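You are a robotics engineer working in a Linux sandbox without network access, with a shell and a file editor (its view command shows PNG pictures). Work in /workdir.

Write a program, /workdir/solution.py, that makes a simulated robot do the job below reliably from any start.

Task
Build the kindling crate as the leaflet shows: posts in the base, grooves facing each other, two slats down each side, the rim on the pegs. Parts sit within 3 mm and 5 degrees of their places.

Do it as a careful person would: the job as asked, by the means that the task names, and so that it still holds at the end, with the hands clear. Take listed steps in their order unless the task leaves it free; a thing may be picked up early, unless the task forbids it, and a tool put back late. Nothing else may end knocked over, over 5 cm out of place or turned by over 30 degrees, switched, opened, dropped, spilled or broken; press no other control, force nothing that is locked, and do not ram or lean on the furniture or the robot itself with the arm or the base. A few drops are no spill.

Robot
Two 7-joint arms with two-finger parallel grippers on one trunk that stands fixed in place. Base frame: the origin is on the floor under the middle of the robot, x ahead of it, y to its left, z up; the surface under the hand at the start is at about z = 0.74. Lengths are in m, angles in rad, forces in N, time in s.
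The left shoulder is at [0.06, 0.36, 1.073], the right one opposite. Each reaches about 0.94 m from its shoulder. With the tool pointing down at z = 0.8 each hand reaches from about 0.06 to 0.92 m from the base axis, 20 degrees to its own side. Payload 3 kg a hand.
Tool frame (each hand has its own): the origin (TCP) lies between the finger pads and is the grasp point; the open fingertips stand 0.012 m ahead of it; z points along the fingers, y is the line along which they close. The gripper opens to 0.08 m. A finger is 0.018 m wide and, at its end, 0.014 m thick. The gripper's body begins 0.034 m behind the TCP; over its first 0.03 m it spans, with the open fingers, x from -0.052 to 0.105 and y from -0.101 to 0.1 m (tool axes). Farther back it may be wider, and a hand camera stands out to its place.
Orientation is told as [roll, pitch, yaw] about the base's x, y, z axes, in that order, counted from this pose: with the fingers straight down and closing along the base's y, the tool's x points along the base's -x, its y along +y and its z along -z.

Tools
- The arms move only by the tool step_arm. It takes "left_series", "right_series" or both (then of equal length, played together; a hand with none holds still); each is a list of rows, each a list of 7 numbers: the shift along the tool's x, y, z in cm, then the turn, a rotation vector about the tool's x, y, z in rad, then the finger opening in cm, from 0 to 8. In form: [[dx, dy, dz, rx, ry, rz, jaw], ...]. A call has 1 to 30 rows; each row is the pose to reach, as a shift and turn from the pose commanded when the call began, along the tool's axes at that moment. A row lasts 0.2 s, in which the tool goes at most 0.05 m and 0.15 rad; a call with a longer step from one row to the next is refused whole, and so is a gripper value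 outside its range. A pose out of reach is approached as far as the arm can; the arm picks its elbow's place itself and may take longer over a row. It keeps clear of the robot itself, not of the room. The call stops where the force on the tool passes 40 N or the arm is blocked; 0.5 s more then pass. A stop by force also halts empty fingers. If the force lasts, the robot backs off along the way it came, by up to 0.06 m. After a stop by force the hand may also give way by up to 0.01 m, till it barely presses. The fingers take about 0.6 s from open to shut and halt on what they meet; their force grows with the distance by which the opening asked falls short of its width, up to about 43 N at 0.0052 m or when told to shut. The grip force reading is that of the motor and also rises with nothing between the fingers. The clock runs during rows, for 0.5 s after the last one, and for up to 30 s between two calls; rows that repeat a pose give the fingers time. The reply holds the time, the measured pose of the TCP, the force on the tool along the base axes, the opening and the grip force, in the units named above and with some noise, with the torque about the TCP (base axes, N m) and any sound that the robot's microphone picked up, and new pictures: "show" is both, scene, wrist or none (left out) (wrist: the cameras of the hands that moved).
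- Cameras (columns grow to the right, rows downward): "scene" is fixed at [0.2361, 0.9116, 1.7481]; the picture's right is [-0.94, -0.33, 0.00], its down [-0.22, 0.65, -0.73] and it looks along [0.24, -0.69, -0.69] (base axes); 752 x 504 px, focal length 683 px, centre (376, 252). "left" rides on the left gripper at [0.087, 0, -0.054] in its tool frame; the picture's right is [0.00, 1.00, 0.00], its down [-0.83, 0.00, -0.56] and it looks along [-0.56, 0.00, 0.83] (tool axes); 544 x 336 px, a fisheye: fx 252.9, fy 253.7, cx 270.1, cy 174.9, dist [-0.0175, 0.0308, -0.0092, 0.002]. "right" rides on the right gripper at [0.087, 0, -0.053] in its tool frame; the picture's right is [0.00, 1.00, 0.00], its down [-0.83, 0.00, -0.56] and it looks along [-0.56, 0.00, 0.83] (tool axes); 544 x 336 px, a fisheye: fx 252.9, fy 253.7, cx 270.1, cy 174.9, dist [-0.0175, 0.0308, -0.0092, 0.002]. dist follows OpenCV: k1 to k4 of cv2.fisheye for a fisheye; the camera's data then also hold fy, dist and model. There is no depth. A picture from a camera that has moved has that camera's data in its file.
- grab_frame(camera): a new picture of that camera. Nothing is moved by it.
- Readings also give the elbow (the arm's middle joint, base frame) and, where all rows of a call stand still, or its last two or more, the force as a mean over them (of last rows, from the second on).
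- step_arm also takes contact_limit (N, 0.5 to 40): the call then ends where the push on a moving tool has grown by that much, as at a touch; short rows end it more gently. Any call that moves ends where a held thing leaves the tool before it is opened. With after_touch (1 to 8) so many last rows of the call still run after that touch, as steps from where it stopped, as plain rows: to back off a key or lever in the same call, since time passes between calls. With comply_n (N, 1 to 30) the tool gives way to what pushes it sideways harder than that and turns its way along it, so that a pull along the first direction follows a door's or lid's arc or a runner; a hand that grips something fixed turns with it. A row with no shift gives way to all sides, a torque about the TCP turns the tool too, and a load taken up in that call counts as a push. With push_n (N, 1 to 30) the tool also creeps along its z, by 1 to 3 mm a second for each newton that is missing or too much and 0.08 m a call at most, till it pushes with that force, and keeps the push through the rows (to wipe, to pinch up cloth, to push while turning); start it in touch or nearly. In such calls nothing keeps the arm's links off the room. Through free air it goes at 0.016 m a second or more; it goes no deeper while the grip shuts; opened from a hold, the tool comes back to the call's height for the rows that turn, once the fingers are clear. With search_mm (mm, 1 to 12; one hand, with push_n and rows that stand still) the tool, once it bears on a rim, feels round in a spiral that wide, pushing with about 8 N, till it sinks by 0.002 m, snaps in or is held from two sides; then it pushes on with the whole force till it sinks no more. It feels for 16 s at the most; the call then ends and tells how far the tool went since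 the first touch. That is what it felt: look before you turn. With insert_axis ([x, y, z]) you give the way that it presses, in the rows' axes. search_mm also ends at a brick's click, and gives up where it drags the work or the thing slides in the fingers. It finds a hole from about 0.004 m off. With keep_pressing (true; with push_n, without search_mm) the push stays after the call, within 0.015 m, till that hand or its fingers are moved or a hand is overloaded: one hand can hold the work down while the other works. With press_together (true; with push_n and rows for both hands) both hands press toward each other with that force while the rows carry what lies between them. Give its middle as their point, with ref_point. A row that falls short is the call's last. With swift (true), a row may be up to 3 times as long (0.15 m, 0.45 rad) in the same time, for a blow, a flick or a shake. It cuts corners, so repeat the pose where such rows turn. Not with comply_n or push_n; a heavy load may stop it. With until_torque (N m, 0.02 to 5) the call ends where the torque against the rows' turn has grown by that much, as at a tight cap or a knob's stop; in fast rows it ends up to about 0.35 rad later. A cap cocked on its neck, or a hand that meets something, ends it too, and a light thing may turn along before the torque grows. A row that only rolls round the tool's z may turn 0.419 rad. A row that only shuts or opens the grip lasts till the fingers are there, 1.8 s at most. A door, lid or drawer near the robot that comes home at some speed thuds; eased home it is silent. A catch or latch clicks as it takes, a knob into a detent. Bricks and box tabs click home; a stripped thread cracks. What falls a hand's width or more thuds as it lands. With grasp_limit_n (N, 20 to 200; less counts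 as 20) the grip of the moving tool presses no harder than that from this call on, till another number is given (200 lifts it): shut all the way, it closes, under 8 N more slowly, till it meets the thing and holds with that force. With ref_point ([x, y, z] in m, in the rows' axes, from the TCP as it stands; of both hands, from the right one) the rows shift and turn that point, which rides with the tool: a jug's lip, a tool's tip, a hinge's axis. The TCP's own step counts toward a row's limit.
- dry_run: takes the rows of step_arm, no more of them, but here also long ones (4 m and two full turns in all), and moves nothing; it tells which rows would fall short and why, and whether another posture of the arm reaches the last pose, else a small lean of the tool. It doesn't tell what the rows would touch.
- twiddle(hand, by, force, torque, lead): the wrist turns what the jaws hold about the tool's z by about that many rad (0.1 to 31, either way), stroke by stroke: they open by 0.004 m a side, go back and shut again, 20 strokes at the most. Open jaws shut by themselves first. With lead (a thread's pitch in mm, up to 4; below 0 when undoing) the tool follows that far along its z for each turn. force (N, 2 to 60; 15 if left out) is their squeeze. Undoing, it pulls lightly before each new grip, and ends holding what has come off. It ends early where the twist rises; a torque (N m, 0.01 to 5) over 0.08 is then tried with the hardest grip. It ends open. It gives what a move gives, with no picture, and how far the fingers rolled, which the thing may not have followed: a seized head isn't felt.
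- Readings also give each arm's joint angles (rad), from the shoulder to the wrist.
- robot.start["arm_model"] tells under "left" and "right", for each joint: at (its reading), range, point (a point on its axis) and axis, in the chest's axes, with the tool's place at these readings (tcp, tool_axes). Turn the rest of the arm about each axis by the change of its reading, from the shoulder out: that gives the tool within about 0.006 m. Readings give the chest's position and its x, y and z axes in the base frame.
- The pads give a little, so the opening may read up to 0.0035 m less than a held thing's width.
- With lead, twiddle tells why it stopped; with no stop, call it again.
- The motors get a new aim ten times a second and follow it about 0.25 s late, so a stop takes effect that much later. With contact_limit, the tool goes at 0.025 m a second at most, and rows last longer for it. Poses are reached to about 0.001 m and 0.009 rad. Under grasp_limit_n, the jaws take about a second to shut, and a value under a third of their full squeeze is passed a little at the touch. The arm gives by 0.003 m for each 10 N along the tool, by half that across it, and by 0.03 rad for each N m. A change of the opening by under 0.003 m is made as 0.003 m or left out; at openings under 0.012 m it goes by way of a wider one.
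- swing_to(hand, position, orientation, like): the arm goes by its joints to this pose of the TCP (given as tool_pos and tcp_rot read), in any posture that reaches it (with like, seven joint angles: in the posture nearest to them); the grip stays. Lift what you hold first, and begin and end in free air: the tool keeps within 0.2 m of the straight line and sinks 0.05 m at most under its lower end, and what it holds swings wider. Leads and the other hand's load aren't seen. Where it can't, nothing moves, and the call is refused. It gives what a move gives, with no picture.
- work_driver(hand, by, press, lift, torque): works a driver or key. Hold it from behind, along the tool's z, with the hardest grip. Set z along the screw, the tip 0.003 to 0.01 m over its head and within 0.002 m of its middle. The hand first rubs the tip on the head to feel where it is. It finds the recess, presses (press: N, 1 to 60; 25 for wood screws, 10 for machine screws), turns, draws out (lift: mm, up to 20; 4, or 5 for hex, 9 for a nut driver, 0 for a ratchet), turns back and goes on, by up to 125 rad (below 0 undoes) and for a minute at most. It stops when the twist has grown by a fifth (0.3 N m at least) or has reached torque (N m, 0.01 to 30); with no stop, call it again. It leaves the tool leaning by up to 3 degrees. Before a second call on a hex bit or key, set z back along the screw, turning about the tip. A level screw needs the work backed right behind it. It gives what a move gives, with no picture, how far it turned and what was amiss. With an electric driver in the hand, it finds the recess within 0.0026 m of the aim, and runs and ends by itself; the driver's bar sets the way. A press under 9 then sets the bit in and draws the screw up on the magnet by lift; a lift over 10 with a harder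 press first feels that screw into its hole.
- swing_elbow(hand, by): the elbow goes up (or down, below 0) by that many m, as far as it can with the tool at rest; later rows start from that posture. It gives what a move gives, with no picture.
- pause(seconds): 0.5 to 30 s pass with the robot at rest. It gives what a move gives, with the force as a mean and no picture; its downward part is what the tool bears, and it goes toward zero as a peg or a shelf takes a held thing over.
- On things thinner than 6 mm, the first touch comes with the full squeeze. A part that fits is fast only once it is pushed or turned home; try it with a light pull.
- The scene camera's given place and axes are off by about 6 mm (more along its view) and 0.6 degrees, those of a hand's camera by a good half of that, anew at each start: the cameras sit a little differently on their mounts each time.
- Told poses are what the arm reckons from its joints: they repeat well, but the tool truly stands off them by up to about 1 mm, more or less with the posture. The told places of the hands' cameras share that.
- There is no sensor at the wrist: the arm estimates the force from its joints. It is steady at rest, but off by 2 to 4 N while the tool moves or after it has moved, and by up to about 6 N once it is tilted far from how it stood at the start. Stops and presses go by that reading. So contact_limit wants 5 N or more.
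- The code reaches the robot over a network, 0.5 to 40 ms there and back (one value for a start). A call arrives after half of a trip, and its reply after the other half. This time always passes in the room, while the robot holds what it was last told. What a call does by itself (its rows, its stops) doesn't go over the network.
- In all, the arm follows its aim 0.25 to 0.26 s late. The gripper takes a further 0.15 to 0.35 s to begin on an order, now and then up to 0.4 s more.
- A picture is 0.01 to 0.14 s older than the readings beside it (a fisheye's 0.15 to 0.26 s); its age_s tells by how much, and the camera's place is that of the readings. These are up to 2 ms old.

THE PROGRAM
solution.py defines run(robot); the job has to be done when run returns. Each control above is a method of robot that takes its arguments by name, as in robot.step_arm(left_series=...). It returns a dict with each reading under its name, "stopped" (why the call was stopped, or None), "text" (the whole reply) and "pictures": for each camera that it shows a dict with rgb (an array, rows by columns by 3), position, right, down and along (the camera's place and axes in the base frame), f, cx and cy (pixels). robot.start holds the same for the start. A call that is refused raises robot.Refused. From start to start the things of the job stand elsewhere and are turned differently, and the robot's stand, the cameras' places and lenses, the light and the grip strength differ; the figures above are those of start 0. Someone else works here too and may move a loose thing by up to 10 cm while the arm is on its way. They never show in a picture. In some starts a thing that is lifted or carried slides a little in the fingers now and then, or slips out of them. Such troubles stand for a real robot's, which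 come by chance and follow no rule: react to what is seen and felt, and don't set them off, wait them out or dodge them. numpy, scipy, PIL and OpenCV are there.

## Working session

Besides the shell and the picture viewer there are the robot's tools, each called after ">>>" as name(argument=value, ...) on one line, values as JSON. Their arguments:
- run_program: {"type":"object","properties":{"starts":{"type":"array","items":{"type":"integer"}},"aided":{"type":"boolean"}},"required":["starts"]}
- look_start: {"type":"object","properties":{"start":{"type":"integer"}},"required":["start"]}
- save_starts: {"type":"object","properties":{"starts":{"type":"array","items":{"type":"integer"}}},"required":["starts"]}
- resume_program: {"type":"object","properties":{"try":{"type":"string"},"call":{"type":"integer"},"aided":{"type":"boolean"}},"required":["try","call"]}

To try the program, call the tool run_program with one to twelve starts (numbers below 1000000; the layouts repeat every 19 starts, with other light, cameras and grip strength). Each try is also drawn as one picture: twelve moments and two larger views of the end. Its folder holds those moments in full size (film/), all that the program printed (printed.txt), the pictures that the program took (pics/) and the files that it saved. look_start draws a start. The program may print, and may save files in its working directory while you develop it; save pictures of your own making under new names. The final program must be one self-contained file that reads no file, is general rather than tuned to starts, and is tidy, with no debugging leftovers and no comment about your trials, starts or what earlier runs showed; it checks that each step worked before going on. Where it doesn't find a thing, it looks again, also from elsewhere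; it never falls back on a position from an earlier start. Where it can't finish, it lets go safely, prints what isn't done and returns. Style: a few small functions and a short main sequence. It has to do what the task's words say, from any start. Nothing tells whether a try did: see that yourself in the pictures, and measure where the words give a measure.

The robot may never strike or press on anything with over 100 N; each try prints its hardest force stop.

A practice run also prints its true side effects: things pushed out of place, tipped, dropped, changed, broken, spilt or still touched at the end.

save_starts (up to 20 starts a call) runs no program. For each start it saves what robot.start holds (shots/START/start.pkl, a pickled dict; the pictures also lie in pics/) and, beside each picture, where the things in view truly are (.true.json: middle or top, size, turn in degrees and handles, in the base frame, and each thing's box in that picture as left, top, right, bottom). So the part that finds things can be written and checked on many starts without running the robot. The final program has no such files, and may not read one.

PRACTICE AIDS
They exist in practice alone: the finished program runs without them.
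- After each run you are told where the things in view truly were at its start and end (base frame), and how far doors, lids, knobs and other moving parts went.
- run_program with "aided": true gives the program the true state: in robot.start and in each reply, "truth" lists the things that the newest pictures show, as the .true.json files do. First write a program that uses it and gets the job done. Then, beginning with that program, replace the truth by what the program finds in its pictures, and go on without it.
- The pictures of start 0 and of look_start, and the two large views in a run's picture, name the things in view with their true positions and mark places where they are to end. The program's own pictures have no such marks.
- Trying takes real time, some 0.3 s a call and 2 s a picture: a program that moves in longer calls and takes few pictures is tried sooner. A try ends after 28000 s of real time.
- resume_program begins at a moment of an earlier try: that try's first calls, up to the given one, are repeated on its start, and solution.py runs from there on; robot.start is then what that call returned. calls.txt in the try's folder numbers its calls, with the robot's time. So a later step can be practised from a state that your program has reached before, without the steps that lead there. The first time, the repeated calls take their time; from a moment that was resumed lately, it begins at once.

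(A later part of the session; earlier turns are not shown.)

>>> run_program(starts=[21,23,24,26,27,28,29,30,32,33,35,36], aided=true)

```text
start 21: the program ran to its end; ended at 834 s after 451 calls; force stops 0; side effects: none; picture: runs/018_start21/film.png
truly, at the start (base frame, m): crate base middle [0.616, 0.085, 0.749], turned -93.0 degrees; grooved post middle [0.581, 0.287, 0.803], turned 4.0 degrees; grooved post middle [0.413, 0.156, 0.803], turned 146.0 degrees; grooved post middle [0.465, 0.327, 0.803], turned 134.0 degrees; grooved post middle [0.519, 0.418, 0.803], turned -116.0 degrees; long slat middle [0.511, -0.179, 0.762], turned -91.0 degrees; long slat middle [0.407, -0.04, 0.762], turned -62.0 degrees; long slat middle [0.605, -0.202, 0.762], turned -77.0 degrees; long slat middle [0.801, 0.078, 0.762], turned 50.0 degrees; short slat middle [0.707, -0.23, 0.762], turned 66.0 degrees; short slat middle [0.824, -0.046, 0.762], turned -161.0 degrees; short slat middle [0.81, -0.141, 0.762], turned -136.0 degrees; short slat middle [0.69, -0.404, 0.762], turned 22.0 degrees; crate rim middle [0.764, 0.395, 0.748], turned -54.0 degrees
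truly, at the end (base frame, m): crate base middle [0.616, 0.085, 0.749], turned -93.0 degrees; grooved post middle [0.545, -0.012, 0.805], turned -3.0 degrees; grooved post middle [0.686, 0.181, 0.805], turned 177.0 degrees; grooved post middle [0.675, -0.019, 0.805], turned 87.0 degrees; grooved post middle [0.557, 0.188, 0.805], turned -94.0 degrees; long slat middle [0.551, 0.088, 0.824], turned -93.0 degrees; long slat middle [0.681, 0.08, 0.78], turned -93.0 degrees; long slat middle [0.551, 0.088, 0.78], turned -93.0 degrees; long slat middle [0.68, 0.08, 0.824], turned 87.0 degrees; short slat middle [0.61, -0.015, 0.78], turned 177.0 degrees; short slat middle [0.621, 0.184, 0.824], turned 176.0 degrees; short slat middle [0.61, -0.015, 0.824], turned 177.0 degrees; short slat middle [0.621, 0.185, 0.78], turned -3.0 degrees; crate rim middle [0.616, 0.085, 0.855], turned -93.0 degrees
[422] Trying again: a rim caught on its way in.
calls 451 pics 125 real 1459 cpu 31 seated 13

start 23: the program ran to its end; ended at 895 s after 473 calls; force stops 0; side effects: none; picture: runs/018_start23/film.png
truly, at the start (base frame, m): crate base middle [0.708, 0.112, 0.749], turned 7.0 degrees; grooved post middle [0.535, -0.023, 0.803], turned -125.0 degrees; grooved post middle [0.499, 0.167, 0.803], turned -102.0 degrees; grooved post middle [0.489, 0.284, 0.803], turned 115.0 degrees; grooved post middle [0.623, 0.298, 0.803], turned 46.0 degrees; long slat middle [0.745, -0.09, 0.762], turned -165.0 degrees; long slat middle [0.606, -0.287, 0.762], turned -85.0 degrees; long slat middle [0.698, -0.147, 0.762], turned -1.0 degrees; long slat middle [0.712, -0.298, 0.762], turned -77.0 degrees; short slat middle [0.892, -0.251, 0.762], turned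 -179.0 degrees; short slat middle [0.554, -0.256, 0.762], turned -92.0 degrees; short slat middle [0.444, -0.224, 0.762], turned -123.0 degrees; short slat middle [0.804, -0.469, 0.762], turned -86.0 degrees; crate rim middle [0.827, 0.41, 0.748], turned -75.0 degrees
truly, at the end (base frame, m): crate base middle [0.708, 0.112, 0.749], turned 7.0 degrees; grooved post middle [0.815, 0.059, 0.805], turned 97.0 degrees; grooved post middle [0.6, 0.164, 0.805], turned -83.0 degrees; grooved post middle [0.799, 0.188, 0.805], turned -174.0 degrees; grooved post middle [0.616, 0.035, 0.805], turned 7.0 degrees; long slat middle [0.7, 0.176, 0.78], turned 7.0 degrees; long slat middle [0.699, 0.176, 0.824], turned 7.0 degrees; long slat middle [0.715, 0.047, 0.824], turned -173.0 degrees; long slat middle [0.715, 0.047, 0.78], turned 7.0 degrees; short slat middle [0.807, 0.124, 0.824], turned 97.0 degrees; short slat middle [0.609, 0.099, 0.824], turned -83.0 degrees; short slat middle [0.807, 0.123, 0.78], turned -83.0 degrees; short slat middle [0.609, 0.099, 0.78], turned -83.0 degrees; crate rim middle [0.708, 0.112, 0.855], turned -173.0 degrees
[268] Trying again: a short slat caught on its way in.
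calls 473 pics 131 real 1516 cpu 40 seated 13

start 24: the program ran to its end; ended at 764 s after 342 calls; force stops 0; side effects: none; picture: runs/018_start24/film.png
truly, at the start (base frame, m): crate base middle [0.57, 0.05, 0.749], turned -90.0 degrees; grooved post middle [0.697, 0.075, 0.803], turned -75.0 degrees; grooved post middle [0.765, 0.072, 0.803], turned -150.0 degrees; grooved post middle [0.43, 0.41, 0.803], turned -129.0 degrees; grooved post middle [0.359, 0.313, 0.803], turned -167.0 degrees; long slat middle [0.462, -0.293, 0.762], turned 61.0 degrees; long slat middle [0.626, -0.238, 0.762], turned -89.0 degrees; long slat middle [0.577, -0.223, 0.762], turned -77.0 degrees; long slat middle [0.382, 0.046, 0.762], turned 152.0 degrees; short slat middle [0.759, -0.285, 0.762], turned 121.0 degrees; short slat middle [0.728, -0.188, 0.762], turned -8.0 degrees; short slat middle [0.731, -0.004, 0.762], turned -171.0 degrees; short slat middle [0.659, -0.326, 0.762], turned -90.0 degrees; crate rim middle [0.645, 0.446, 0.748], turned -138.0 degrees
truly, at the end (base frame, m): crate base middle [0.57, 0.05, 0.749], turned -90.0 degrees; grooved post middle [0.635, -0.05, 0.805], turned 90.0 degrees; grooved post middle [0.634, 0.15, 0.805], turned -180.0 degrees; grooved post middle [0.478, 0.463, 0.758], turned 139.0 degrees; grooved post middle [0.505, -0.051, 0.805], turned 1.0 degrees; long slat middle [0.462, -0.293, 0.762], turned 61.0 degrees; long slat middle [0.626, -0.238, 0.762], turned -89.0 degrees; long slat middle [0.577, -0.223, 0.762], turned -77.0 degrees; long slat middle [0.382, 0.046, 0.762], turned 152.0 degrees; short slat middle [0.759, -0.285, 0.762], turned 121.0 degrees; short slat middle [0.728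, -0.188, 0.762], turned -8.0 degrees; short slat middle [0.731, -0.004, 0.762], turned -171.0 degrees; short slat middle [0.659, -0.326, 0.762], turned -90.0 degrees; crate rim middle [0.645, 0.446, 0.748], turned -138.0 degrees
[87] Trying again: stopped in row 4 (left hand): the held thing left the tool; the commanded pose is now the measured one.
[172] Trying again: no part that is needed can be gripped.
[197] Trying again: no part that is needed can be gripped.
[221] Trying again: no part that is needed can be gripped.
[240] Trying again: no part that is needed can be gripped.
[265] Trying again: no part that is needed can be gripped.
[288] Trying again: no part that is needed can be gripped.
[310] Trying again: no part that is needed can be gripped.
[339] Trying again: no part that is needed can be gripped.
calls 342 pics 107 real 1145 cpu 44 seated 3

start 26: the program ran to its end; ended at 918 s after 477 calls; force stops 0; side effects: none; picture: runs/018_start26/film.png
truly, at the start (base frame, m): crate base middle [0.701, 0.067, 0.749], turned -173.0 degrees; grooved post middle [0.486, 0.119, 0.803], turned 65.0 degrees; grooved post middle [0.507, 0.425, 0.803], turned 160.0 degrees; grooved post middle [0.562, 0.293, 0.803], turned 69.0 degrees; grooved post middle [0.417, 0.471, 0.803], turned 177.0 degrees; long slat middle [0.671, -0.095, 0.762], turned -28.0 degrees; long slat middle [0.405, -0.161, 0.762], turned -3.0 degrees; long slat middle [0.595, -0.273, 0.762], turned 32.0 degrees; long slat middle [0.518, -0.438, 0.762], turned 35.0 degrees; short slat middle [0.676, -0.185, 0.762], turned -6.0 degrees; short slat middle [0.785, -0.451, 0.762], turned 122.0 degrees; short slat middle [0.826, -0.18, 0.762], turned 22.0 degrees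; short slat middle [0.749, -0.323, 0.762], turned 14.0 degrees; crate rim middle [0.731, 0.307, 0.748], turned 0.0 degrees
truly, at the end (base frame, m): crate base middle [0.66, 0.068, 0.749], turned -173.0 degrees; grooved post middle [0.552, 0.12, 0.805], turned -83.0 degrees; grooved post middle [0.568, -0.009, 0.805], turned 7.0 degrees; grooved post middle [0.751, 0.145, 0.805], turned -173.0 degrees; grooved post middle [0.767, 0.016, 0.805], turned 97.0 degrees; long slat middle [0.65, 0.133, 0.824], turned -173.0 degrees; long slat middle [0.651, 0.133, 0.78], turned 7.0 degrees; long slat middle [0.667, 0.003, 0.824], turned -173.0 degrees; long slat middle [0.667, 0.004, 0.78], turned -173.0 degrees; short slat middle [0.561, 0.055, 0.824], turned -83.0 degrees; short slat middle [0.758, 0.08, 0.78], turned -83.0 degrees; short slat middle [0.759, 0.08, 0.824], turned 97.0 degrees; short slat middle [0.561, 0.055, 0.78], turned 97.0 degrees; crate rim middle [0.659, 0.068, 0.855], turned 7.0 degrees
calls 477 pics 129 real 1602 cpu 49 seated 13

start 27: the program ran to its end; ended at 801 s after 345 calls; force stops 0; side effects: none; picture: runs/018_start27/film.png
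truly, at the start (base frame, m): crate base middle [0.73, 0.106, 0.749], turned 178.0 degrees; grooved post middle [0.428, 0.488, 0.803], turned 116.0 degrees; grooved post middle [0.531, 0.265, 0.803], turned 165.0 degrees; grooved post middle [0.619, 0.253, 0.803], turned 125.0 degrees; grooved post middle [0.452, 0.28, 0.803], turned -117.0 degrees; long slat middle [0.59, -0.157, 0.762], turned 89.0 degrees; long slat middle [0.55, -0.197, 0.762], turned -83.0 degrees; long slat middle [0.689, -0.092, 0.762], turned -98.0 degrees; long slat middle [0.828, -0.229, 0.762], turned -174.0 degrees; short slat middle [0.468, 0.008, 0.762], turned 180.0 degrees; short slat middle [0.774, -0.073, 0.762], turned 87.0 degrees; short slat middle [0.913, 0.144, 0.762], turned -99.0 degrees; short slat middle [0.864, -0.167, 0.762], turned 11.0 degrees; crate rim middle [0.799, 0.382, 0.748], turned 65.0 degrees
truly, at the end (base frame, m): crate base middle [0.689, 0.103, 0.749], turned 178.0 degrees; grooved post middle [0.865, 0.127, 0.758], turned 27.0 degrees; grooved post middle [0.496, 0.315, 0.758], turned -166.0 degrees; grooved post middle [0.59, 0.172, 0.805], turned -92.0 degrees; grooved post middle [0.373, 0.295, 0.758], turned -92.0 degrees; long slat middle [0.59, -0.157, 0.762], turned 89.0 degrees; long slat middle [0.55, -0.197, 0.762], turned -83.0 degrees; long slat middle [0.689, -0.092, 0.762], turned -98.0 degrees; long slat middle [0.828, -0.229, 0.762], turned -174.0 degrees; short slat middle [0.468, 0.008, 0.762], turned 180.0 degrees; short slat middle [0.774, -0.073, 0.762], turned 87.0 degrees; short slat middle [0.432, 0.146, 0.762], turned 0.0 degrees; short slat middle [0.864, -0.167, 0.762], turned 11.0 degrees; crate rim middle [0.799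, 0.382, 0.748], turned 65.0 degrees
[70] Trying again: stopped in row 17 (left hand): the held thing left the tool; the commanded pose is now the measured one.
[112] Trying again: a short slat slid in the fingers.
[177] Trying again: stopped in row 6 (left hand): the held thing left the tool; the commanded pose is now the measured one.
[200] Trying again: no part that is needed can be gripped.
[220] Trying again: no part that is needed can be gripped.
[239] Trying again: no part that is needed can be gripped.
[265] Trying again: no part that is needed can be gripped.
[288] Trying again: no part that is needed can be gripped.
[310] Trying again: no part that is needed can be gripped.
[342] Trying again: no part that is needed can be gripped.
calls 345 pics 109 real 1154 cpu 80 seated 1

start 28: the program ran to its end; ended at 1096 s after 553 calls; force stops 0; side effects: none; picture: runs/018_start28/film.png
truly, at the start (base frame, m): crate base middle [0.561, 0.122, 0.749], turned -93.0 degrees; grooved post middle [0.497, 0.479, 0.803], turned -96.0 degrees; grooved post middle [0.784, 0.181, 0.803], turned 65.0 degrees; grooved post middle [0.526, 0.365, 0.803], turned -82.0 degrees; grooved post middle [0.742, 0.113, 0.803], turned -89.0 degrees; long slat middle [0.476, -0.21, 0.762], turned -88.0 degrees; long slat middle [0.529, -0.231, 0.762], turned -99.0 degrees; long slat middle [0.308, -0.031, 0.762], turned 73.0 degrees; long slat middle [0.657, -0.145, 0.762], turned -111.0 degrees; short slat middle [0.747, -0.141, 0.762], turned -103.0 degrees; short slat middle [0.636, -0.435, 0.762], turned -28.0 degrees; short slat middle [0.802, 0.009, 0.762], turned 96.0 degrees; short slat middle [0.584, -0.197, 0.762], turned 94.0 degrees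; crate rim middle [0.731, 0.468, 0.748], turned -65.0 degrees
truly, at the end (base frame, m): crate base middle [0.56, 0.123, 0.749], turned -94.0 degrees; grooved post middle [0.489, 0.027, 0.805], turned -4.0 degrees; grooved post middle [0.619, 0.018, 0.805], turned 86.0 degrees; grooved post middle [0.631, 0.218, 0.805], turned 177.0 degrees; grooved post middle [0.501, 0.227, 0.805], turned -94.0 degrees; long slat middle [0.625, 0.117, 0.824], turned -94.0 degrees; long slat middle [0.495, 0.126, 0.78], turned 86.0 degrees; long slat middle [0.625, 0.117, 0.78], turned -94.0 degrees; short slat middle [0.554, 0.023, 0.78], turned -4.0 degrees; short slat middle [0.553, 0.023, 0.824], turned -4.0 degrees; short slat middle [0.565, 0.222, 0.824], turned -4.0 degrees; short slat middle [0.566, 0.223, 0.78], turned -4.0 degrees; crate rim middle [0.56, 0.123, 0.855], turned -94.0 degrees
[176] Trying again: a long slat slid in the fingers.
[217] Trying again: a short slat slid in the fingers.
[271] Trying again: a long slat does not sit in its place.
[306] Trying again: a short slat slid in the fingers.
[319] Trying again: a short slat slid in the fingers.
[364] Trying again: a short slat slid in the fingers.
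[494] Trying again: stopped in row 4 (left hand): the held thing left the tool; the commanded pose is now the measured one.
calls 553 pics 157 real 1757 cpu 44 seated 13

start 29: the program ran to its end; ended at 910 s after 473 calls; force stops 0; side effects: none; picture: runs/018_start29/film.png
truly, at the start (base frame, m): crate base middle [0.609, 0.091, 0.749], turned -90.0 degrees; grooved post middle [0.599, 0.3, 0.803], turned -31.0 degrees; grooved post middle [0.589, 0.515, 0.803], turned -141.0 degrees; grooved post middle [0.801, 0.229, 0.803], turned -179.0 degrees; grooved post middle [0.443, 0.184, 0.803], turned 114.0 degrees; long slat middle [0.385, -0.057, 0.762], turned -32.0 degrees; long slat middle [0.809, -0.327, 0.762], turned -159.0 degrees; long slat middle [0.493, -0.226, 0.762], turned 139.0 degrees; long slat middle [0.812, 0.089, 0.762], turned -93.0 degrees; short slat middle [0.721, -0.09, 0.762], turned 1.0 degrees; short slat middle [0.761, 0.127, 0.762], turned 86.0 degrees; short slat middle [0.534, -0.097, 0.762], turned 12.0 degrees; short slat middle [0.685, -0.14, 0.762], turned 177.0 degrees; crate rim middle [0.788, 0.463, 0.748], turned 70.0 degrees
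truly, at the end (base frame, m): crate base middle [0.609, 0.091, 0.749], turned -90.0 degrees; grooved post middle [0.544, -0.009, 0.805], turned 0.0 degrees; grooved post middle [0.543, 0.191, 0.805], turned -90.0 degrees; grooved post middle [0.673, 0.192, 0.805], turned -180.0 degrees; grooved post middle [0.674, -0.008, 0.805], turned 90.0 degrees; long slat middle [0.543, 0.09, 0.78], turned -90.0 degrees; long slat middle [0.544, 0.09, 0.824], turned -90.0 degrees; long slat middle [0.674, 0.091, 0.78], turned 90.0 degrees; long slat middle [0.673, 0.092, 0.824], turned -90.0 degrees; short slat middle [0.608, -0.009, 0.78], turned -180.0 degrees; short slat middle [0.608, 0.192, 0.78], turned 0.0 degrees; short slat middle [0.608, 0.191, 0.824], turned 1.0 degrees; short slat middle [0.61, -0.009, 0.824], turned -179.0 degrees; crate rim middle [0.609, 0.092, 0.855], turned -90.0 degrees
[383] Trying again: a short slat slid in the fingers.
calls 473 pics 129 real 1583 cpu 43 seated 13

start 30: the program ran to its end; ended at 866 s after 454 calls; force stops 0; side effects: none; picture: runs/018_start30/film.png
truly, at the start (base frame, m): crate base middle [0.583, -0.041, 0.749], turned -90.0 degrees; grooved post middle [0.552, 0.134, 0.803], turned -7.0 degrees; grooved post middle [0.452, 0.011, 0.803], turned -85.0 degrees; grooved post middle [0.426, 0.107, 0.803], turned 180.0 degrees; grooved post middle [0.518, 0.233, 0.803], turned 167.0 degrees; long slat middle [0.611, -0.329, 0.762], turned -69.0 degrees; long slat middle [0.764, -0.487, 0.762], turned 95.0 degrees; long slat middle [0.468, -0.325, 0.762], turned -30.0 degrees; long slat middle [0.729, 0.017, 0.762], turned 113.0 degrees; short slat middle [0.831, -0.227, 0.762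], turned 122.0 degrees; short slat middle [0.825, -0.097, 0.762], turned -89.0 degrees; short slat middle [0.908, -0.384, 0.762], turned -56.0 degrees; short slat middle [0.734, -0.273, 0.762], turned -111.0 degrees; crate rim middle [0.752, 0.277, 0.748], turned 90.0 degrees
truly, at the end (base frame, m): crate base middle [0.583, -0.041, 0.749], turned -90.0 degrees; grooved post middle [0.518, 0.058, 0.805], turned -90.0 degrees; grooved post middle [0.519, -0.142, 0.805], turned 0.0 degrees; grooved post middle [0.649, -0.141, 0.805], turned 90.0 degrees; grooved post middle [0.648, 0.059, 0.805], turned -180.0 degrees; long slat middle [0.518, -0.042, 0.78], turned -90.0 degrees; long slat middle [0.648, -0.042, 0.78], turned 90.0 degrees; long slat middle [0.519, -0.043, 0.824], turned -90.0 degrees; long slat middle [0.649, -0.042, 0.824], turned 90.0 degrees; short slat middle [0.583, -0.141, 0.78], turned 0.0 degrees; short slat middle [0.585, -0.141, 0.824], turned 0.0 degrees; short slat middle [0.583, 0.059, 0.824], turned 1.0 degrees; short slat middle [0.582, 0.058, 0.78], turned -179.0 degrees; crate rim middle [0.583, -0.041, 0.855], turned 90.0 degrees
[345] Trying again: a short slat slid in the fingers.
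[395] Trying again: a short slat slid in the fingers.
calls 454 pics 128 real 1572 cpu 30 seated 13

start 32: the program ran to its end; ended at 924 s after 476 calls; force stops 0; side effects: none; picture: runs/018_start32/film.png
truly, at the start (base frame, m): crate base middle [0.617, 0.005, 0.749], turned -99.0 degrees; grooved post middle [0.472, 0.012, 0.803], turned 4.0 degrees; grooved post middle [0.425, 0.123, 0.803], turned -124.0 degrees; grooved post middle [0.489, 0.335, 0.803], turned -172.0 degrees; grooved post middle [0.525, 0.507, 0.803], turned -166.0 degrees; long slat middle [0.377, -0.067, 0.762], turned -89.0 degrees; long slat middle [0.752, -0.466, 0.762], turned -12.0 degrees; long slat middle [0.575, -0.296, 0.762], turned 131.0 degrees; long slat middle [0.77, 0.033, 0.762], turned 85.0 degrees; short slat middle [0.863, -0.267, 0.762], turned -73.0 degrees; short slat middle [0.722, -0.2, 0.762], turned -5.0 degrees; short slat middle [0.705, -0.323, 0.762], turned 158.0 degrees; short slat middle [0.409, -0.251, 0.762], turned 55.0 degrees; crate rim middle [0.809, 0.334, 0.748], turned -9.0 degrees; leaflet middle [1.019, 0.0, 0.873], turned -90.0 degrees
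truly, at the end (base frame, m): crate base middle [0.617, 0.004, 0.749], turned -100.0 degrees; grooved post middle [0.57, 0.114, 0.805], turned -100.0 degrees; grooved post middle [0.698, 0.092, 0.805], turned 171.0 degrees; grooved post middle [0.536, -0.084, 0.805], turned -10.0 degrees; grooved post middle [0.665, -0.105, 0.805], turned 80.0 degrees; long slat middle [0.681, -0.007, 0.78], turned -100.0 degrees; long slat middle [0.553, 0.014, 0.824], turned -100.0 degrees; long slat middle [0.553, 0.014, 0.78], turned 80.0 degrees; long slat middle [0.681, -0.007, 0.824], turned 80.0 degrees; short slat middle [0.633, 0.103, 0.824], turned 170.0 degrees; short slat middle [0.634, 0.103, 0.78], turned -10.0 degrees; short slat middle [0.6, -0.094, 0.824], turned 170.0 degrees; short slat middle [0.6, -0.094, 0.78], turned 170.0 degrees; crate rim middle [0.617, 0.004, 0.855], turned 81.0 degrees
[238] Trying again: a short slat caught on its way in.
[249] Trying again: a short slat slid in the fingers.
[377] Trying again: a long slat slid in the fingers.
calls 476 pics 133 real 1645 cpu 32 seated 13

start 33: the program ran to its end; ended at 885 s after 456 calls; force stops 0; side effects: none; picture: runs/018_start33/film.png
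truly, at the start (base frame, m): crate base middle [0.434, 0.066, 0.749], turned -170.0 degrees; grooved post middle [0.65, 0.05, 0.803], turned -11.0 degrees; grooved post middle [0.338, 0.453, 0.803], turned -110.0 degrees; grooved post middle [0.443, 0.212, 0.803], turned -91.0 degrees; grooved post middle [0.381, 0.276, 0.803], turned -90.0 degrees; long slat middle [0.583, -0.21, 0.762], turned -88.0 degrees; long slat middle [0.366, -0.212, 0.762], turned -68.0 degrees; long slat middle [0.626, -0.283, 0.762], turned 91.0 degrees; long slat middle [0.737, 0.147, 0.762], turned 81.0 degrees; short slat middle [0.804, -0.02, 0.762], turned 58.0 degrees; short slat middle [0.734, -0.247, 0.762], turned -170.0 degrees; short slat middle [0.655, -0.102, 0.762], turned -104.0 degrees; short slat middle [0.806, -0.337, 0.762], turned 171.0 degrees; crate rim middle [0.624, 0.387, 0.748], turned -99.0 degrees
truly, at the end (base frame, m): crate base middle [0.435, 0.066, 0.749], turned -170.0 degrees; grooved post middle [0.522, 0.147, 0.805], turned -169.0 degrees; grooved post middle [0.544, 0.018, 0.805], turned 100.0 degrees; grooved post middle [0.325, 0.113, 0.805], turned -80.0 degrees; grooved post middle [0.348, -0.016, 0.805], turned 10.0 degrees; long slat middle [0.446, 0.002, 0.824], turned -170.0 degrees; long slat middle [0.445, 0.002, 0.78], turned -170.0 degrees; long slat middle [0.423, 0.13, 0.824], turned 10.0 degrees; long slat middle [0.423, 0.13, 0.78], turned -170.0 degrees; short slat middle [0.534, 0.082, 0.824], turned 100.0 degrees; short slat middle [0.533, 0.082, 0.78], turned -80.0 degrees; short slat middle [0.336, 0.048, 0.78], turned -80.0 degrees; short slat middle [0.337, 0.048, 0.824], turned 100.0 degrees; crate rim middle [0.434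, 0.065, 0.855], turned -170.0 degrees
[239] Trying again: a short slat slid in the fingers.
calls 456 pics 124 real 1480 cpu 33 seated 13

start 35: the program ran to its end; ended at 851 s after 460 calls; force stops 0; side effects: none; picture: runs/018_start35/film.png
truly, at the start (base frame, m): crate base middle [0.627, 0.123, 0.749], turned 171.0 degrees; grooved post middle [0.502, 0.574, 0.803], turned -74.0 degrees; grooved post middle [0.397, 0.34, 0.803], turned -26.0 degrees; grooved post middle [0.371, 0.249, 0.803], turned 69.0 degrees; grooved post middle [0.31, 0.377, 0.803], turned -120.0 degrees; long slat middle [0.457, -0.264, 0.762], turned -22.0 degrees; long slat middle [0.627, -0.098, 0.762], turned 82.0 degrees; long slat middle [0.765, -0.186, 0.762], turned 178.0 degrees; long slat middle [0.41, 0.062, 0.762], turned 66.0 degrees; short slat middle [0.7, -0.336, 0.762], turned 50.0 degrees; short slat middle [0.795, 0.187, 0.762], turned 98.0 degrees; short slat middle [0.764, -0.105, 0.762], turned -79.0 degrees; short slat middle [0.673, -0.246, 0.762], turned 160.0 degrees; crate rim middle [0.699, 0.445, 0.748], turned 56.0 degrees
truly, at the end (base frame, m): crate base middle [0.627, 0.124, 0.749], turned 171.0 degrees; grooved post middle [0.538, 0.203, 0.805], turned -99.0 degrees; grooved post middle [0.518, 0.075, 0.805], turned -9.0 degrees; grooved post middle [0.716, 0.044, 0.805], turned 81.0 degrees; grooved post middle [0.736, 0.172, 0.805], turned 171.0 degrees; long slat middle [0.616, 0.06, 0.824], turned -9.0 degrees; long slat middle [0.617, 0.06, 0.78], turned 171.0 degrees; long slat middle [0.636, 0.188, 0.824], turned 171.0 degrees; long slat middle [0.637, 0.188, 0.78], turned 171.0 degrees; short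 slat middle [0.726, 0.108, 0.78], turned 81.0 degrees; short slat middle [0.727, 0.109, 0.824], turned 81.0 degrees; short slat middle [0.528, 0.139, 0.78], turned -99.0 degrees; short slat middle [0.529, 0.138, 0.824], turned 81.0 degrees; crate rim middle [0.627, 0.124, 0.855], turned -9.0 degrees
[320] Trying again: a short slat slid in the fingers.
calls 460 pics 129 real 1457 cpu 35 seated 13

start 36: the program ran to its end; ended at 1046 s after 539 calls; force stops 0; side effects: none; picture: runs/018_start36/film.png
truly, at the start (base frame, m): crate base middle [0.387, -0.03, 0.749], turned 176.0 degrees; grooved post middle [0.513, 0.126, 0.803], turned -50.0 degrees; grooved post middle [0.358, 0.303, 0.803], turned -175.0 degrees; grooved post middle [0.461, 0.321, 0.803], turned 117.0 degrees; grooved post middle [0.523, 0.322, 0.803], turned 107.0 degrees; long slat middle [0.586, -0.429, 0.762], turned -149.0 degrees; long slat middle [0.693, -0.313, 0.762], turned 92.0 degrees; long slat middle [0.337, -0.275, 0.762], turned 149.0 degrees; long slat middle [0.527, -0.27, 0.762], turned 29.0 degrees; short slat middle [0.807, -0.012, 0.762], turned -73.0 degrees; short slat middle [0.752, -0.008, 0.762], turned 83.0 degrees; short slat middle [0.59, -0.019, 0.762], turned -39.0 degrees; short slat middle [0.888, -0.295, 0.762], turned -126.0 degrees; crate rim middle [0.688, 0.266, 0.748], turned 90.0 degrees
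truly, at the end (base frame, m): crate base middle [0.387, -0.03, 0.749], turned 176.0 degrees; grooved post middle [0.291, 0.042, 0.805], turned -94.0 degrees; grooved post middle [0.482, -0.101, 0.805], turned 87.0 degrees; grooved post middle [0.282, -0.089, 0.805], turned -3.0 degrees; grooved post middle [0.49, 0.029, 0.805], turned 176.0 degrees; long slat middle [0.382, -0.095, 0.78], turned 176.0 degrees; long slat middle [0.39, 0.036, 0.78], turned -4.0 degrees; long slat middle [0.381, -0.095, 0.824], turned 177.0 degrees; long slat middle [0.39, 0.036, 0.824], turned -4.0 degrees; short slat middle [0.286, -0.024, 0.824], turned -94.0 degrees; short slat middle [0.286, -0.022, 0.78], turned 87.0 degrees; short slat middle [0.487, -0.035, 0.78], turned -94.0 degrees; short slat middle [0.486, -0.035, 0.824], turned -94.0 degrees; crate rim middle [0.386, -0.03, 0.855], turned 176.0 degrees
[244] Trying again: a short slat slid in the fingers.
[255] Trying again: a short slat slid in the fingers.
[386] Trying again: a short slat slid in the fingers.
[397] Trying again: a short slat slid in the fingers.
[408] Trying again: a short slat slid in the fingers.
[484] Trying again: stopped in row 4 (left hand): the held thing left the tool; the commanded pose is now the measured one.
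calls 539 pics 149 real 1770 cpu 35 seated 13
```

```bash
cd /workdir; cat /tmp/ev1.txt | cut -c1-120 | grep -v "^calls" | uniq -f1 | head -70; grep -n "TEXT\|UNWIND" runs/018_*/log.txt | cut -c1-170 | head -30
```

```text
[136] Trying again: a post is not where it was.
[155] Trying again: no part that is needed can be gripped.
== start 0 _fallenPOST score 3
[128] Trying again: no part that is needed can be gripped.
== start 1 _fallenPOST score 3
[103] Trying again: a post is not where it was.
[151] Trying again: no part that is needed can be gripped.
== start 2 _fallenPOST score 3
[160] Trying again: a post is not where it was.
[197] MOCK hand hits post [ 0.74 -0.07  0.85]
== start 3 _fallenPOST score 12
/workdir/solution.py:1418: UserWarning: Gimbal lock detected. Setting third angle to zero since it is not possible to un
  c = before(*a, **k) if before else None
[410] Trying again: a long slat caught on its way in.
== start 0 _fallenLONG score 13
/workdir/solution.py:1418: UserWarning: Gimbal lock detected. Setting third angle to zero since it is not possible to un
  c = before(*a, **k) if before else None
[408] Trying again: a long slat slid in the fingers.
[428] emap(shot.layers, (line + k * aside).astype(np.float32), None, cv2.INTER_CUBIC,
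              ~~~^^^^^^^^^^^^^^^^^^^^^^^^^^^^^^^^^^^^^^^^^^^^^^^^^^^^^^^^^^^^^^^^^^^^^^^^^^^^^^^^^^^^^
                            borderMode=cv2.BORDER_REPLICATE) for k in (-1, 0, 1)) / 3
                            ^^^^^^^^^^^^^^^^^^^^^^^^^^^^^^^^^^^^^^^^^^^^^^^^^^^^^
  File "/workdir/solution.py", line 382, in <genexpr>
    profile = sum(cv2.remap(shot.layers, (line + k * aside).astype(np.float32), None, cv2.INTER_CUBIC,
                  ~~~~~~~~~^^^^^^^^^^^^^^^^^^^^^^^^^^^^^^^^^^^^^^^^^^^^^^^^^^^^^^^^^^^^^^^^^^^^^^^^^^^
                            borderMode=cv2.BORDER_REPLICATE) for k in (-1, 0, 1)) / 3
                            ^^^^^^^^^^^^^^^^^^^^^^^^^^^^^^^^
cv2.error: OpenCV(4.12.0) /io/opencv/modules/imgproc/src/imgwarp.cpp:1703: error: (-215:Assertion failed) !_map1.empty()

== start 1 _fallenLONG score 11
/workdir/solution.py:1418: UserWarning: Gimbal lock detected. Setting third angle to zero since it is not possible to un
  c = before(*a, **k) if before else None
[133] Trying again: a post is not where it was.
[439] emap(shot.layers, (line + k * aside).astype(np.float32), None, cv2.INTER_CUBIC,
              ~~~^^^^^^^^^^^^^^^^^^^^^^^^^^^^^^^^^^^^^^^^^^^^^^^^^^^^^^^^^^^^^^^^^^^^^^^^^^^^^^^^^^^^^
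                            borderMode=cv2.BORDER_REPLICATE) for k in (-1, 0, 1)) / 3
                            ^^^^^^^^^^^^^^^^^^^^^^^^^^^^^^^^^^^^^^^^^^^^^^^^^^^^^
  File "/workdir/solution.py", line 382, in <genexpr>
    profile = sum(cv2.remap(shot.layers, (line + k * aside).astype(np.float32), None, cv2.INTER_CUBIC,
                  ~~~~~~~~~^^^^^^^^^^^^^^^^^^^^^^^^^^^^^^^^^^^^^^^^^^^^^^^^^^^^^^^^^^^^^^^^^^^^^^^^^^^
                            borderMode=cv2.BORDER_REPLICATE) for k in (-1, 0, 1)) / 3
                            ^^^^^^^^^^^^^^^^^^^^^^^^^^^^^^^^
cv2.error: OpenCV(4.12.0) /io/opencv/modules/imgproc/src/imgwarp.cpp:1703: error: (-215:Assertion failed) !_map1.empty()

== start 2 _fallenLONG score 11
/workdir/solution.py:1418: UserWarning: Gimbal lock detected. Setting third angle to zero since it is not possible to un
  c = before(*a, **k) if before else None
[138] Trying again: a post is not where it was.
[174] MOCK hand hits post [ 0.74 -0.07  0.85]
[427] Trying again: a long slat slid in the fingers.
== start 3 _fallenLONG score 13
[357] Trying again: no part that is needed can be gripped.
== start 0 _fallenSHORT score 11
/workdir/solution.py:1418: UserWarning: Gimbal lock detected. Setting third angle to zero since it is not possible to un
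  c = before(*a, **k) if before else None
[410] Trying again: a short slat slid in the fingers.
[428] emap(shot.layers, (line + k * aside).astype(np.float32), None, cv2.INTER_CUBIC,
              ~~~^^^^^^^^^^^^^^^^^^^^^^^^^^^^^^^^^^^^^^^^^^^^^^^^^^^^^^^^^^^^^^^^^^^^^^^^^^^^^^^^^^^^^
                            borderMode=cv2.BORDER_REPLICATE) for k in (-1, 0, 1)) / 3
                            ^^^^^^^^^^^^^^^^^^^^^^^^^^^^^^^^^^^^^^^^^^^^^^^^^^^^^
  File "/workdir/solution.py", line 382, in <genexpr>
    profile = sum(cv2.remap(shot.layers, (line + k * aside).astype(np.float32), None, cv2.INTER_CUBIC,
                  ~~~~~~~~~^^^^^^^^^^^^^^^^^^^^^^^^^^^^^^^^^^^^^^^^^^^^^^^^^^^^^^^^^^^^^^^^^^^^^^^^^^^
                            borderMode=cv2.BORDER_REPLICATE) for k in (-1, 0, 1)) / 3
                            ^^^^^^^^^^^^^^^^^^^^^^^^^^^^^^^^
cv2.error: OpenCV(4.12.0) /io/opencv/modules/imgproc/src/imgwarp.cpp:1703: error: (-215:Assertion failed) !_map1.empty()

== start 1 _fallenSHORT score 11
[133] Trying again: a post is not where it was.
[390] Trying again: no part that is needed can be gripped.
runs/018_start21/log.txt:2:[13 27s]   UNWIND left [0.086, -0.585, -0.604, 2.463, -0.339, 1.199, -0.494]
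runs/018_start21/log.txt:220:[339 628s]   UNWIND right [0.307, -0.693, -0.773, 2.45, -0.485, 1.265, -0.361]
runs/018_start23/log.txt:263:[408 773s]   UNWIND right [0.49, -0.827, -0.901, 2.436, -0.634, 1.351, -0.243]
runs/018_start23/log.txt:285:[440 834s]   UNWIND left [-2.56, 0.904, 2.201, 2.419, -0.705, 1.414, -0.18]
runs/018_start24/log.txt:2:[12 26s]   UNWIND left [0.096, -0.588, -0.611, 2.463, -0.347, 1.201, -0.487]
runs/018_start24/log.txt:46:[87 174s] TEXT stopped in row 4 (left hand): the held thing left the tool; the commanded pose is now the measured one
runs/018_start24/log.txt:64:[112 234s]   UNWIND right [0.019, -0.567, -0.548, 2.468, -0.307, 1.192, -0.52]
runs/018_start24/log.txt:86:[142 289s]   UNWIND left [-2.573, 0.897, 2.199, 2.423, -0.695, 1.403, -0.188]
runs/018_start24/log.txt:123:[209 440s]   UNWIND left [0.051, -0.567, -0.574, 2.463, -0.318, 1.19, -0.517]
runs/018_start24/log.txt:181:[299 653s]   UNWIND left [-0.014, -0.548, -0.52, 2.463, -0.281, 1.185, -0.545]
runs/018_start26/log.txt:105:[177 349s]   UNWIND left [-1.173, -0.545, 0.506, 2.464, 0.279, 1.182, -1.025]
runs/018_start26/log.txt:178:[290 571s]   UNWIND right [0.19, -0.635, -0.688, 2.461, -0.412, 1.225, -0.433]
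runs/018_start26/log.txt:200:[322 636s]   UNWIND left [-1.192, -0.555, 0.524, 2.47, 0.29, 1.178, -1.037]
runs/018_start27/log.txt:2:[32 70s]   UNWIND right [-0.031, -0.555, -0.508, 2.473, -0.276, 1.18, -0.546]
runs/018_start27/log.txt:33:[70 150s] TEXT heard: thud
runs/018_start27/log.txt:34:[70 150s] TEXT stopped in row 17 (left hand): the held thing left the tool; the commanded pose is now the measured one
runs/018_start27/log.txt:37:[81 172s]   UNWIND left [0.145, -0.604, -0.651, 2.456, -0.374, 1.215, -0.461]
runs/018_start27/log.txt:103:[177 366s] TEXT stopped in row 6 (left hand): the held thing left the tool; the commanded pose is now the measured one
runs/018_start27/log.txt:106:[190 396s]   UNWIND left [0.148, -0.606, -0.653, 2.457, -0.379, 1.216, -0.456]
runs/018_start27/log.txt:156:[240 524s]   UNWIND right [0.016, -0.567, -0.545, 2.466, -0.304, 1.189, -0.522]
runs/018_start27/log.txt:190:[299 672s]   UNWIND left [0.094, -0.588, -0.609, 2.463, -0.347, 1.197, -0.487]
runs/018_start28/log.txt:2:[31 67s]   UNWIND right [-0.035, -0.546, -0.501, 2.464, -0.269, 1.18, -0.55]
runs/018_start28/log.txt:218:[349 712s]   UNWIND left [-1.283, -0.585, 0.6, 2.464, 0.346, 1.201, -1.082]
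runs/018_start28/log.txt:308:[482 959s]   UNWIND right [0.354, -0.723, -0.81, 2.447, -0.52, 1.281, -0.33]
runs/018_start28/log.txt:315:[494 975s] TEXT stopped in row 4 (left hand): the held thing left the tool; the commanded pose is now the measured one
runs/018_start29/log.txt:2:[12 27s]   UNWIND left [0.056, -0.567, -0.578, 2.459, -0.325, 1.196, -0.508]
runs/018_start29/log.txt:151:[244 477s]   UNWIND left [-1.293, -0.583, 0.609, 2.457, 0.344, 1.201, -1.08]
runs/018_start29/log.txt:173:[277 544s]   UNWIND right [0.443, -0.787, -0.867, 2.436, -0.593, 1.326, -0.278]
runs/018_start29/log.txt:281:[439 848s]   UNWIND left [-2.569, 0.901, 2.199, 2.421, -0.7, 1.407, -0.185]
runs/018_start30/log.txt:2:[11 24s]   UNWIND left [0.012, -0.559, -0.541, 2.466, -0.295, 1.182, -0.529]
```

View /workdir/runs/018_start27/film.png

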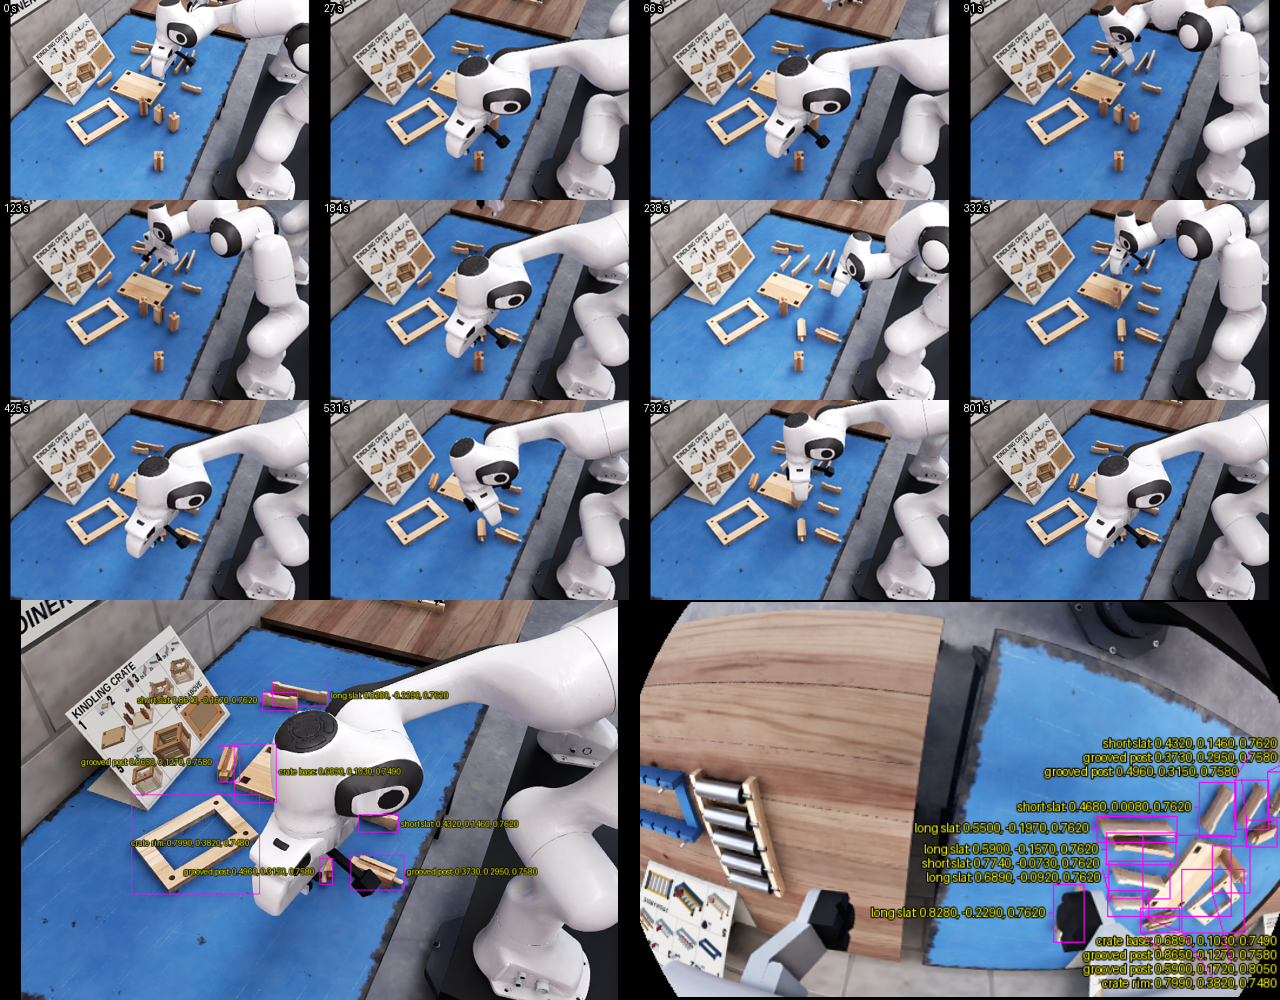

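```bash
cd /workdir && sed -n '24,56p;92,125p' runs/018_start27/log.txt | grep -v "     long\|     short\|  rim" | cut -c1-170; echo; sed -n '40,64p' runs/018_start24/log.txt | grep -v "     long\|     short\|  rim"| cut -c1-170; for s in 28 36; do grep -B6 -A5 "STOPPED" runs/018_start$s/log.txt | cut -c1-150; done
```

```text
[54 117s]    guarded 9 pos [0.5854, 0.0257, 0.7602] F [4.2, 1.0, 3.9] w 0.0105
[59 129s]   refit#17 base  [19] sup 1.00 [ 0.9 -2.3  0.2 -0.8  0.  -6.4]
[59 129s] PICK post (0.5307 0.2650 0.8028 | 0.0 -0.1 165.4) left cost 4.1 grasp (0.0000 0.0000 0.0330 | 0.0 -0.0 180.0) [0.538, 0.579, -0.204]
[61 137s]   refit#18 post  [20] sup 0.84 [ 0.6  0.2  0.  -1.5 -1.2 -3.7]
[64 140s]   refit#19 post  [20, 21] sup 0.85 [ 0.   0.1  0.1 -1.  -0.7  1.6]
[66 143s]    guarded 10 pos [0.5317, 0.2646, 0.8359] F [0.4, 1.0, 2.1] w 0.0505
[67 145s]   gripped w 0.0357 F 38.2
[69 147s] INSERT post [-100.  -65.   56.] left polar [-0.54  0.61  0.84  0.   -0.   -1.85]
[70 150s] STOPPED stopped in row 17 (left hand): the held thing left the tool; the commanded pose is now the measured one
[70 150s] TEXT heard: thud
[70 150s] TEXT stopped in row 17 (left hand): the held thing left the tool; the commanded pose is now the measured one
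[70 150s] PRINT Trying again: stopped in row 17 (left hand): the held thing left the tool; the commanded pose is now the measured one.
[72 154s] TAKE STOCK from shot 23
[81 172s]   UNWIND left [0.145, -0.604, -0.651, 2.456, -0.374, 1.215, -0.461]
[82 173s]        [-0.585, -0.478, -0.012, 2.477, -0.009, 1.141, -0.78]
[90 187s]     base (0.6877 0.1037 0.7488 | 0.0 0.0 -2.1) 
[90 187s]     post (0.6186 0.2531 0.8030 | 0.0 -0.0 124.9) 
[90 187s]     post (0.4267 0.4876 0.8030 | 0.0 0.0 115.9) 
[90 187s]     post (0.4945 0.3159 0.7581 | -34.8 90.0 82.3) 
[90 187s]     post (0.3715 0.2952 0.7581 | 90.0 -0.0 -92.3) 
[90 187s]     stock#45 mounts [ 4.6  0.2 -2.1  1.6  0.5 -2.3] [ 2.4  1.7 -1.8  1.6 -3.   1.6]
[90 187s] PICK short slat (0.9120 0.1448 0.7617 | -0.0 -0.0 81.4) left cost 22.7 grasp (0.0440 0.0038 0.0169 | 33.9 -12.5 171.7) [-0.583, -0.478, -0.012]
[94 206s]   refit#46 short slat  [31] sup 0.79 [-0.1  0.1  0.2 -0.2  0.4  0.9]
[97 210s]   refit#47 short slat  [31, 32] sup 0.74 [-0.3 -0.   0.4  0.4  0.1  1.5]
[160 332s]   adopt#61 True 0.78 [-0.5  0.4  0.2 -1.6 -0.3 -3. ]
[160 332s] PICK post (0.4267 0.4876 0.8030 | 0.0 0.0 115.9) left cost 4.1 grasp (-0.0000 -0.0000 0.0330 | 0.0 -0.0 90.0) [0.204, 0.314, 0.276]
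[164 344s]   refit#62 post  [50] sup 0.95 [-0.1  0.  -0.   1.  -0.6 -4.3]
[167 348s]   refit#63 post  [50, 51] sup 0.91 [ 0.4 -0.2  0.1  0.1  0.6  1.9]
[169 351s]    guarded 10 pos [0.4276, 0.4868, 0.8356] F [0.0, 1.3, -1.1] w 0.0496
[170 353s]   gripped w 0.0357 F 37.8
[172 354s] INSERT post [100.  65.  56.] left polar [-0.26  0.76  0.84  0.01 -0.   -0.56]
[175 362s]   refit#64 post held [53] sup 0.80 [-0.   0.1 -0.5 -0.9 10.1  0.6]
[175 362s]      load true-est [0.5 0.4 0.3] tilt 0/0.4
[175 362s]   crate#65 [53] hits 0.93/357 [-0.5 -1.   0.  -1.3  0.2  1.6] [ 0.2  0.3 -1.5]
[177 366s] STOPPED stopped in row 6 (left hand): the held thing left the tool; the commanded pose is now the measured one
[177 366s] TEXT stopped in row 6 (left hand): the held thing left the tool; the commanded pose is now the measured one
[177 366s] PRINT Trying again: stopped in row 6 (left hand): the held thing left the tool; the commanded pose is now the measured one.
[179 369s] TAKE STOCK from shot 54
[190 396s]   UNWIND left [0.148, -0.606, -0.653, 2.457, -0.379, 1.216, -0.456]
[191 398s]        [-0.588, -0.478, -0.01, 2.478, -0.005, 1.14, -0.78]
[200 414s]     base (0.6878 0.1037 0.7489 | -0.0 0.0 -1.9) 
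[200 414s]     post (0.4950 0.3157 0.7581 | -90.0 -0.0 27.2) 
[200 414s]     post (0.3721 0.2945 0.7582 | 161.3 -90.0 -163.7) 
[200 414s]     post (0.8626 0.1319 0.7578 | 90.0 0.0 -161.2) 
[200 414s]     stock#89 mounts [ 4.6  0.2 -2.1  1.6  0.5 -2.3] [ 2.4  1.7 -1.8  1.6 -3.   1.6]
[200 414s] PRINT Trying again: no part that is needed can be gripped.
[200 414s] TAKE STOCK from shot 62
[220 463s]     base (0.6874 0.1034 0.7490 | -0.0 0.0 -1.9) 

[78 163s]   refit#30 post  [25] sup 0.82 [  0.2  -0.5  -0.1   0.8  -0.1 -15.8]
[81 166s]   refit#31 post  [25, 26] sup 0.84 [-0.1  0.1 -0.1  0.3  1.   6.3]
[83 170s]    guarded 11 pos [0.4296, 0.4097, 0.8351] F [-0.3, -0.3, 1.1] w 0.0496
[84 172s]   gripped w 0.0358 F 39.8
[86 173s] INSERT post [100. -65.  56.] left polar [-0.35  0.61  0.84  0.    0.   -2.  ]
[87 174s] STOPPED stopped in row 4 (left hand): the held thing left the tool; the commanded pose is now the measured one
[87 174s] TEXT stopped in row 4 (left hand): the held thing left the tool; the commanded pose is now the measured one
[87 174s] PRINT Trying again: stopped in row 4 (left hand): the held thing left the tool; the commanded pose is now the measured one.
[89 177s] TAKE STOCK from shot 28
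[111 225s]     base (0.5694 0.0503 0.7488 | -0.0 -0.0 90.1) 
[111 225s]     post (0.3586 0.3135 0.8029 | -0.0 -0.0 -166.8) 
[111 225s]     post (0.7644 0.0723 0.8027 | 0.0 0.0 -151.0) 
[111 225s]     post (0.4778 0.4635 0.7580 | 90.0 0.0 138.1) 
[111 225s]     stock#55 mounts [ 1.9 -2.2 -2.2 -0.7  1.8  6.1] [ 0.3  5.  -2.8 -3.4 -2.8  1.3]
[111 225s] PICK post (0.7644 0.0723 0.8027 | 0.0 0.0 -151.0) left cost 4.1 grasp (-0.0000 0.0000 0.0330 | 0.0 -0.0 90.0) [-1.141, -0.536, 0.48]
[112 234s]   UNWIND right [0.019, -0.567, -0.548, 2.468, -0.307, 1.192, -0.52]
[482 959s]   UNWIND right [0.354, -0.723, -0.81, 2.447, -0.52, 1.281, -0.33]
[483 961s]        [-0.585, -0.476, -0.014, 2.475, -0.009, 1.145, -0.777]
[486 966s]   refit#166 rim  [139] sup 0.93 [ 0.6  0.   0.2 -0.8  0.2 -0.7]
[489 970s]   refit#167 rim  [139, 140] sup 0.94 [ 0.3 -0.2  0.1  0.1 -1.1  0.1]
[491 973s]    guarded 5 pos [0.668, 0.4385, 0.7563] F [-1.3, -0.6, 1.2] w 0.05
[492 974s]   gripped w 0.0359 F 30.6
[494 975s] STOPPED stopped in row 4 (left hand): the held thing left the tool; the commanded pose is now the measured one
[494 975s] TEXT stopped in row 4 (left hand): the held thing left the tool; the commanded pose is now the measured one
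[494 975s] PRINT Trying again: stopped in row 4 (left hand): the held thing left the tool; the commanded pose is now the measured one.
[496 979s] TAKE STOCK from shot 142
[520 1035s]     base (0.5597 0.1223 0.7490 | 0.0 0.0 86.0) 
[520 1035s]     rim (0.7300 0.4678 0.7479 | -0.0 -0.0 114.6) 
[472 922s]        [-0.583, -0.478, -0.014, 2.477, -0.007, 1.141, -0.782]
[475 928s]   refit#136 rim  [131] sup 0.98 [ 0.5 -0.7  0.  -1.1  0.6  0.1]
[478 932s]   refit#137 rim  [131, 132] sup 0.94 [-0.2 -0.3  0.3  0.1 -0.   0.1]
[480 935s]    guarded 4 pos [0.7565, 0.2663, 0.7564] F [0.9, 3.2, 1.6] w 0.0495
[481 936s]   gripped w 0.0359 F 37.7
[483 938s] INSERT rim [  0.    0.  105.8] left polar [-0.77  0.46  0.86 -0.23  0.27  1.49]
[484 939s] STOPPED stopped in row 4 (left hand): the held thing left the tool; the commanded pose is now the measured one
[484 939s] TEXT stopped in row 4 (left hand): the held thing left the tool; the commanded pose is now the measured one
[484 939s] PRINT Trying again: stopped in row 4 (left hand): the held thing left the tool; the commanded pose is now the measured one.
[486 942s] TAKE STOCK from shot 134
[505 981s]     base (0.3859 -0.0304 0.7489 | 0.0 0.0 -3.5) 
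[505 981s]     rim (0.6874 0.2664 0.7479 | -0.1 -0.1 90.1) 
```

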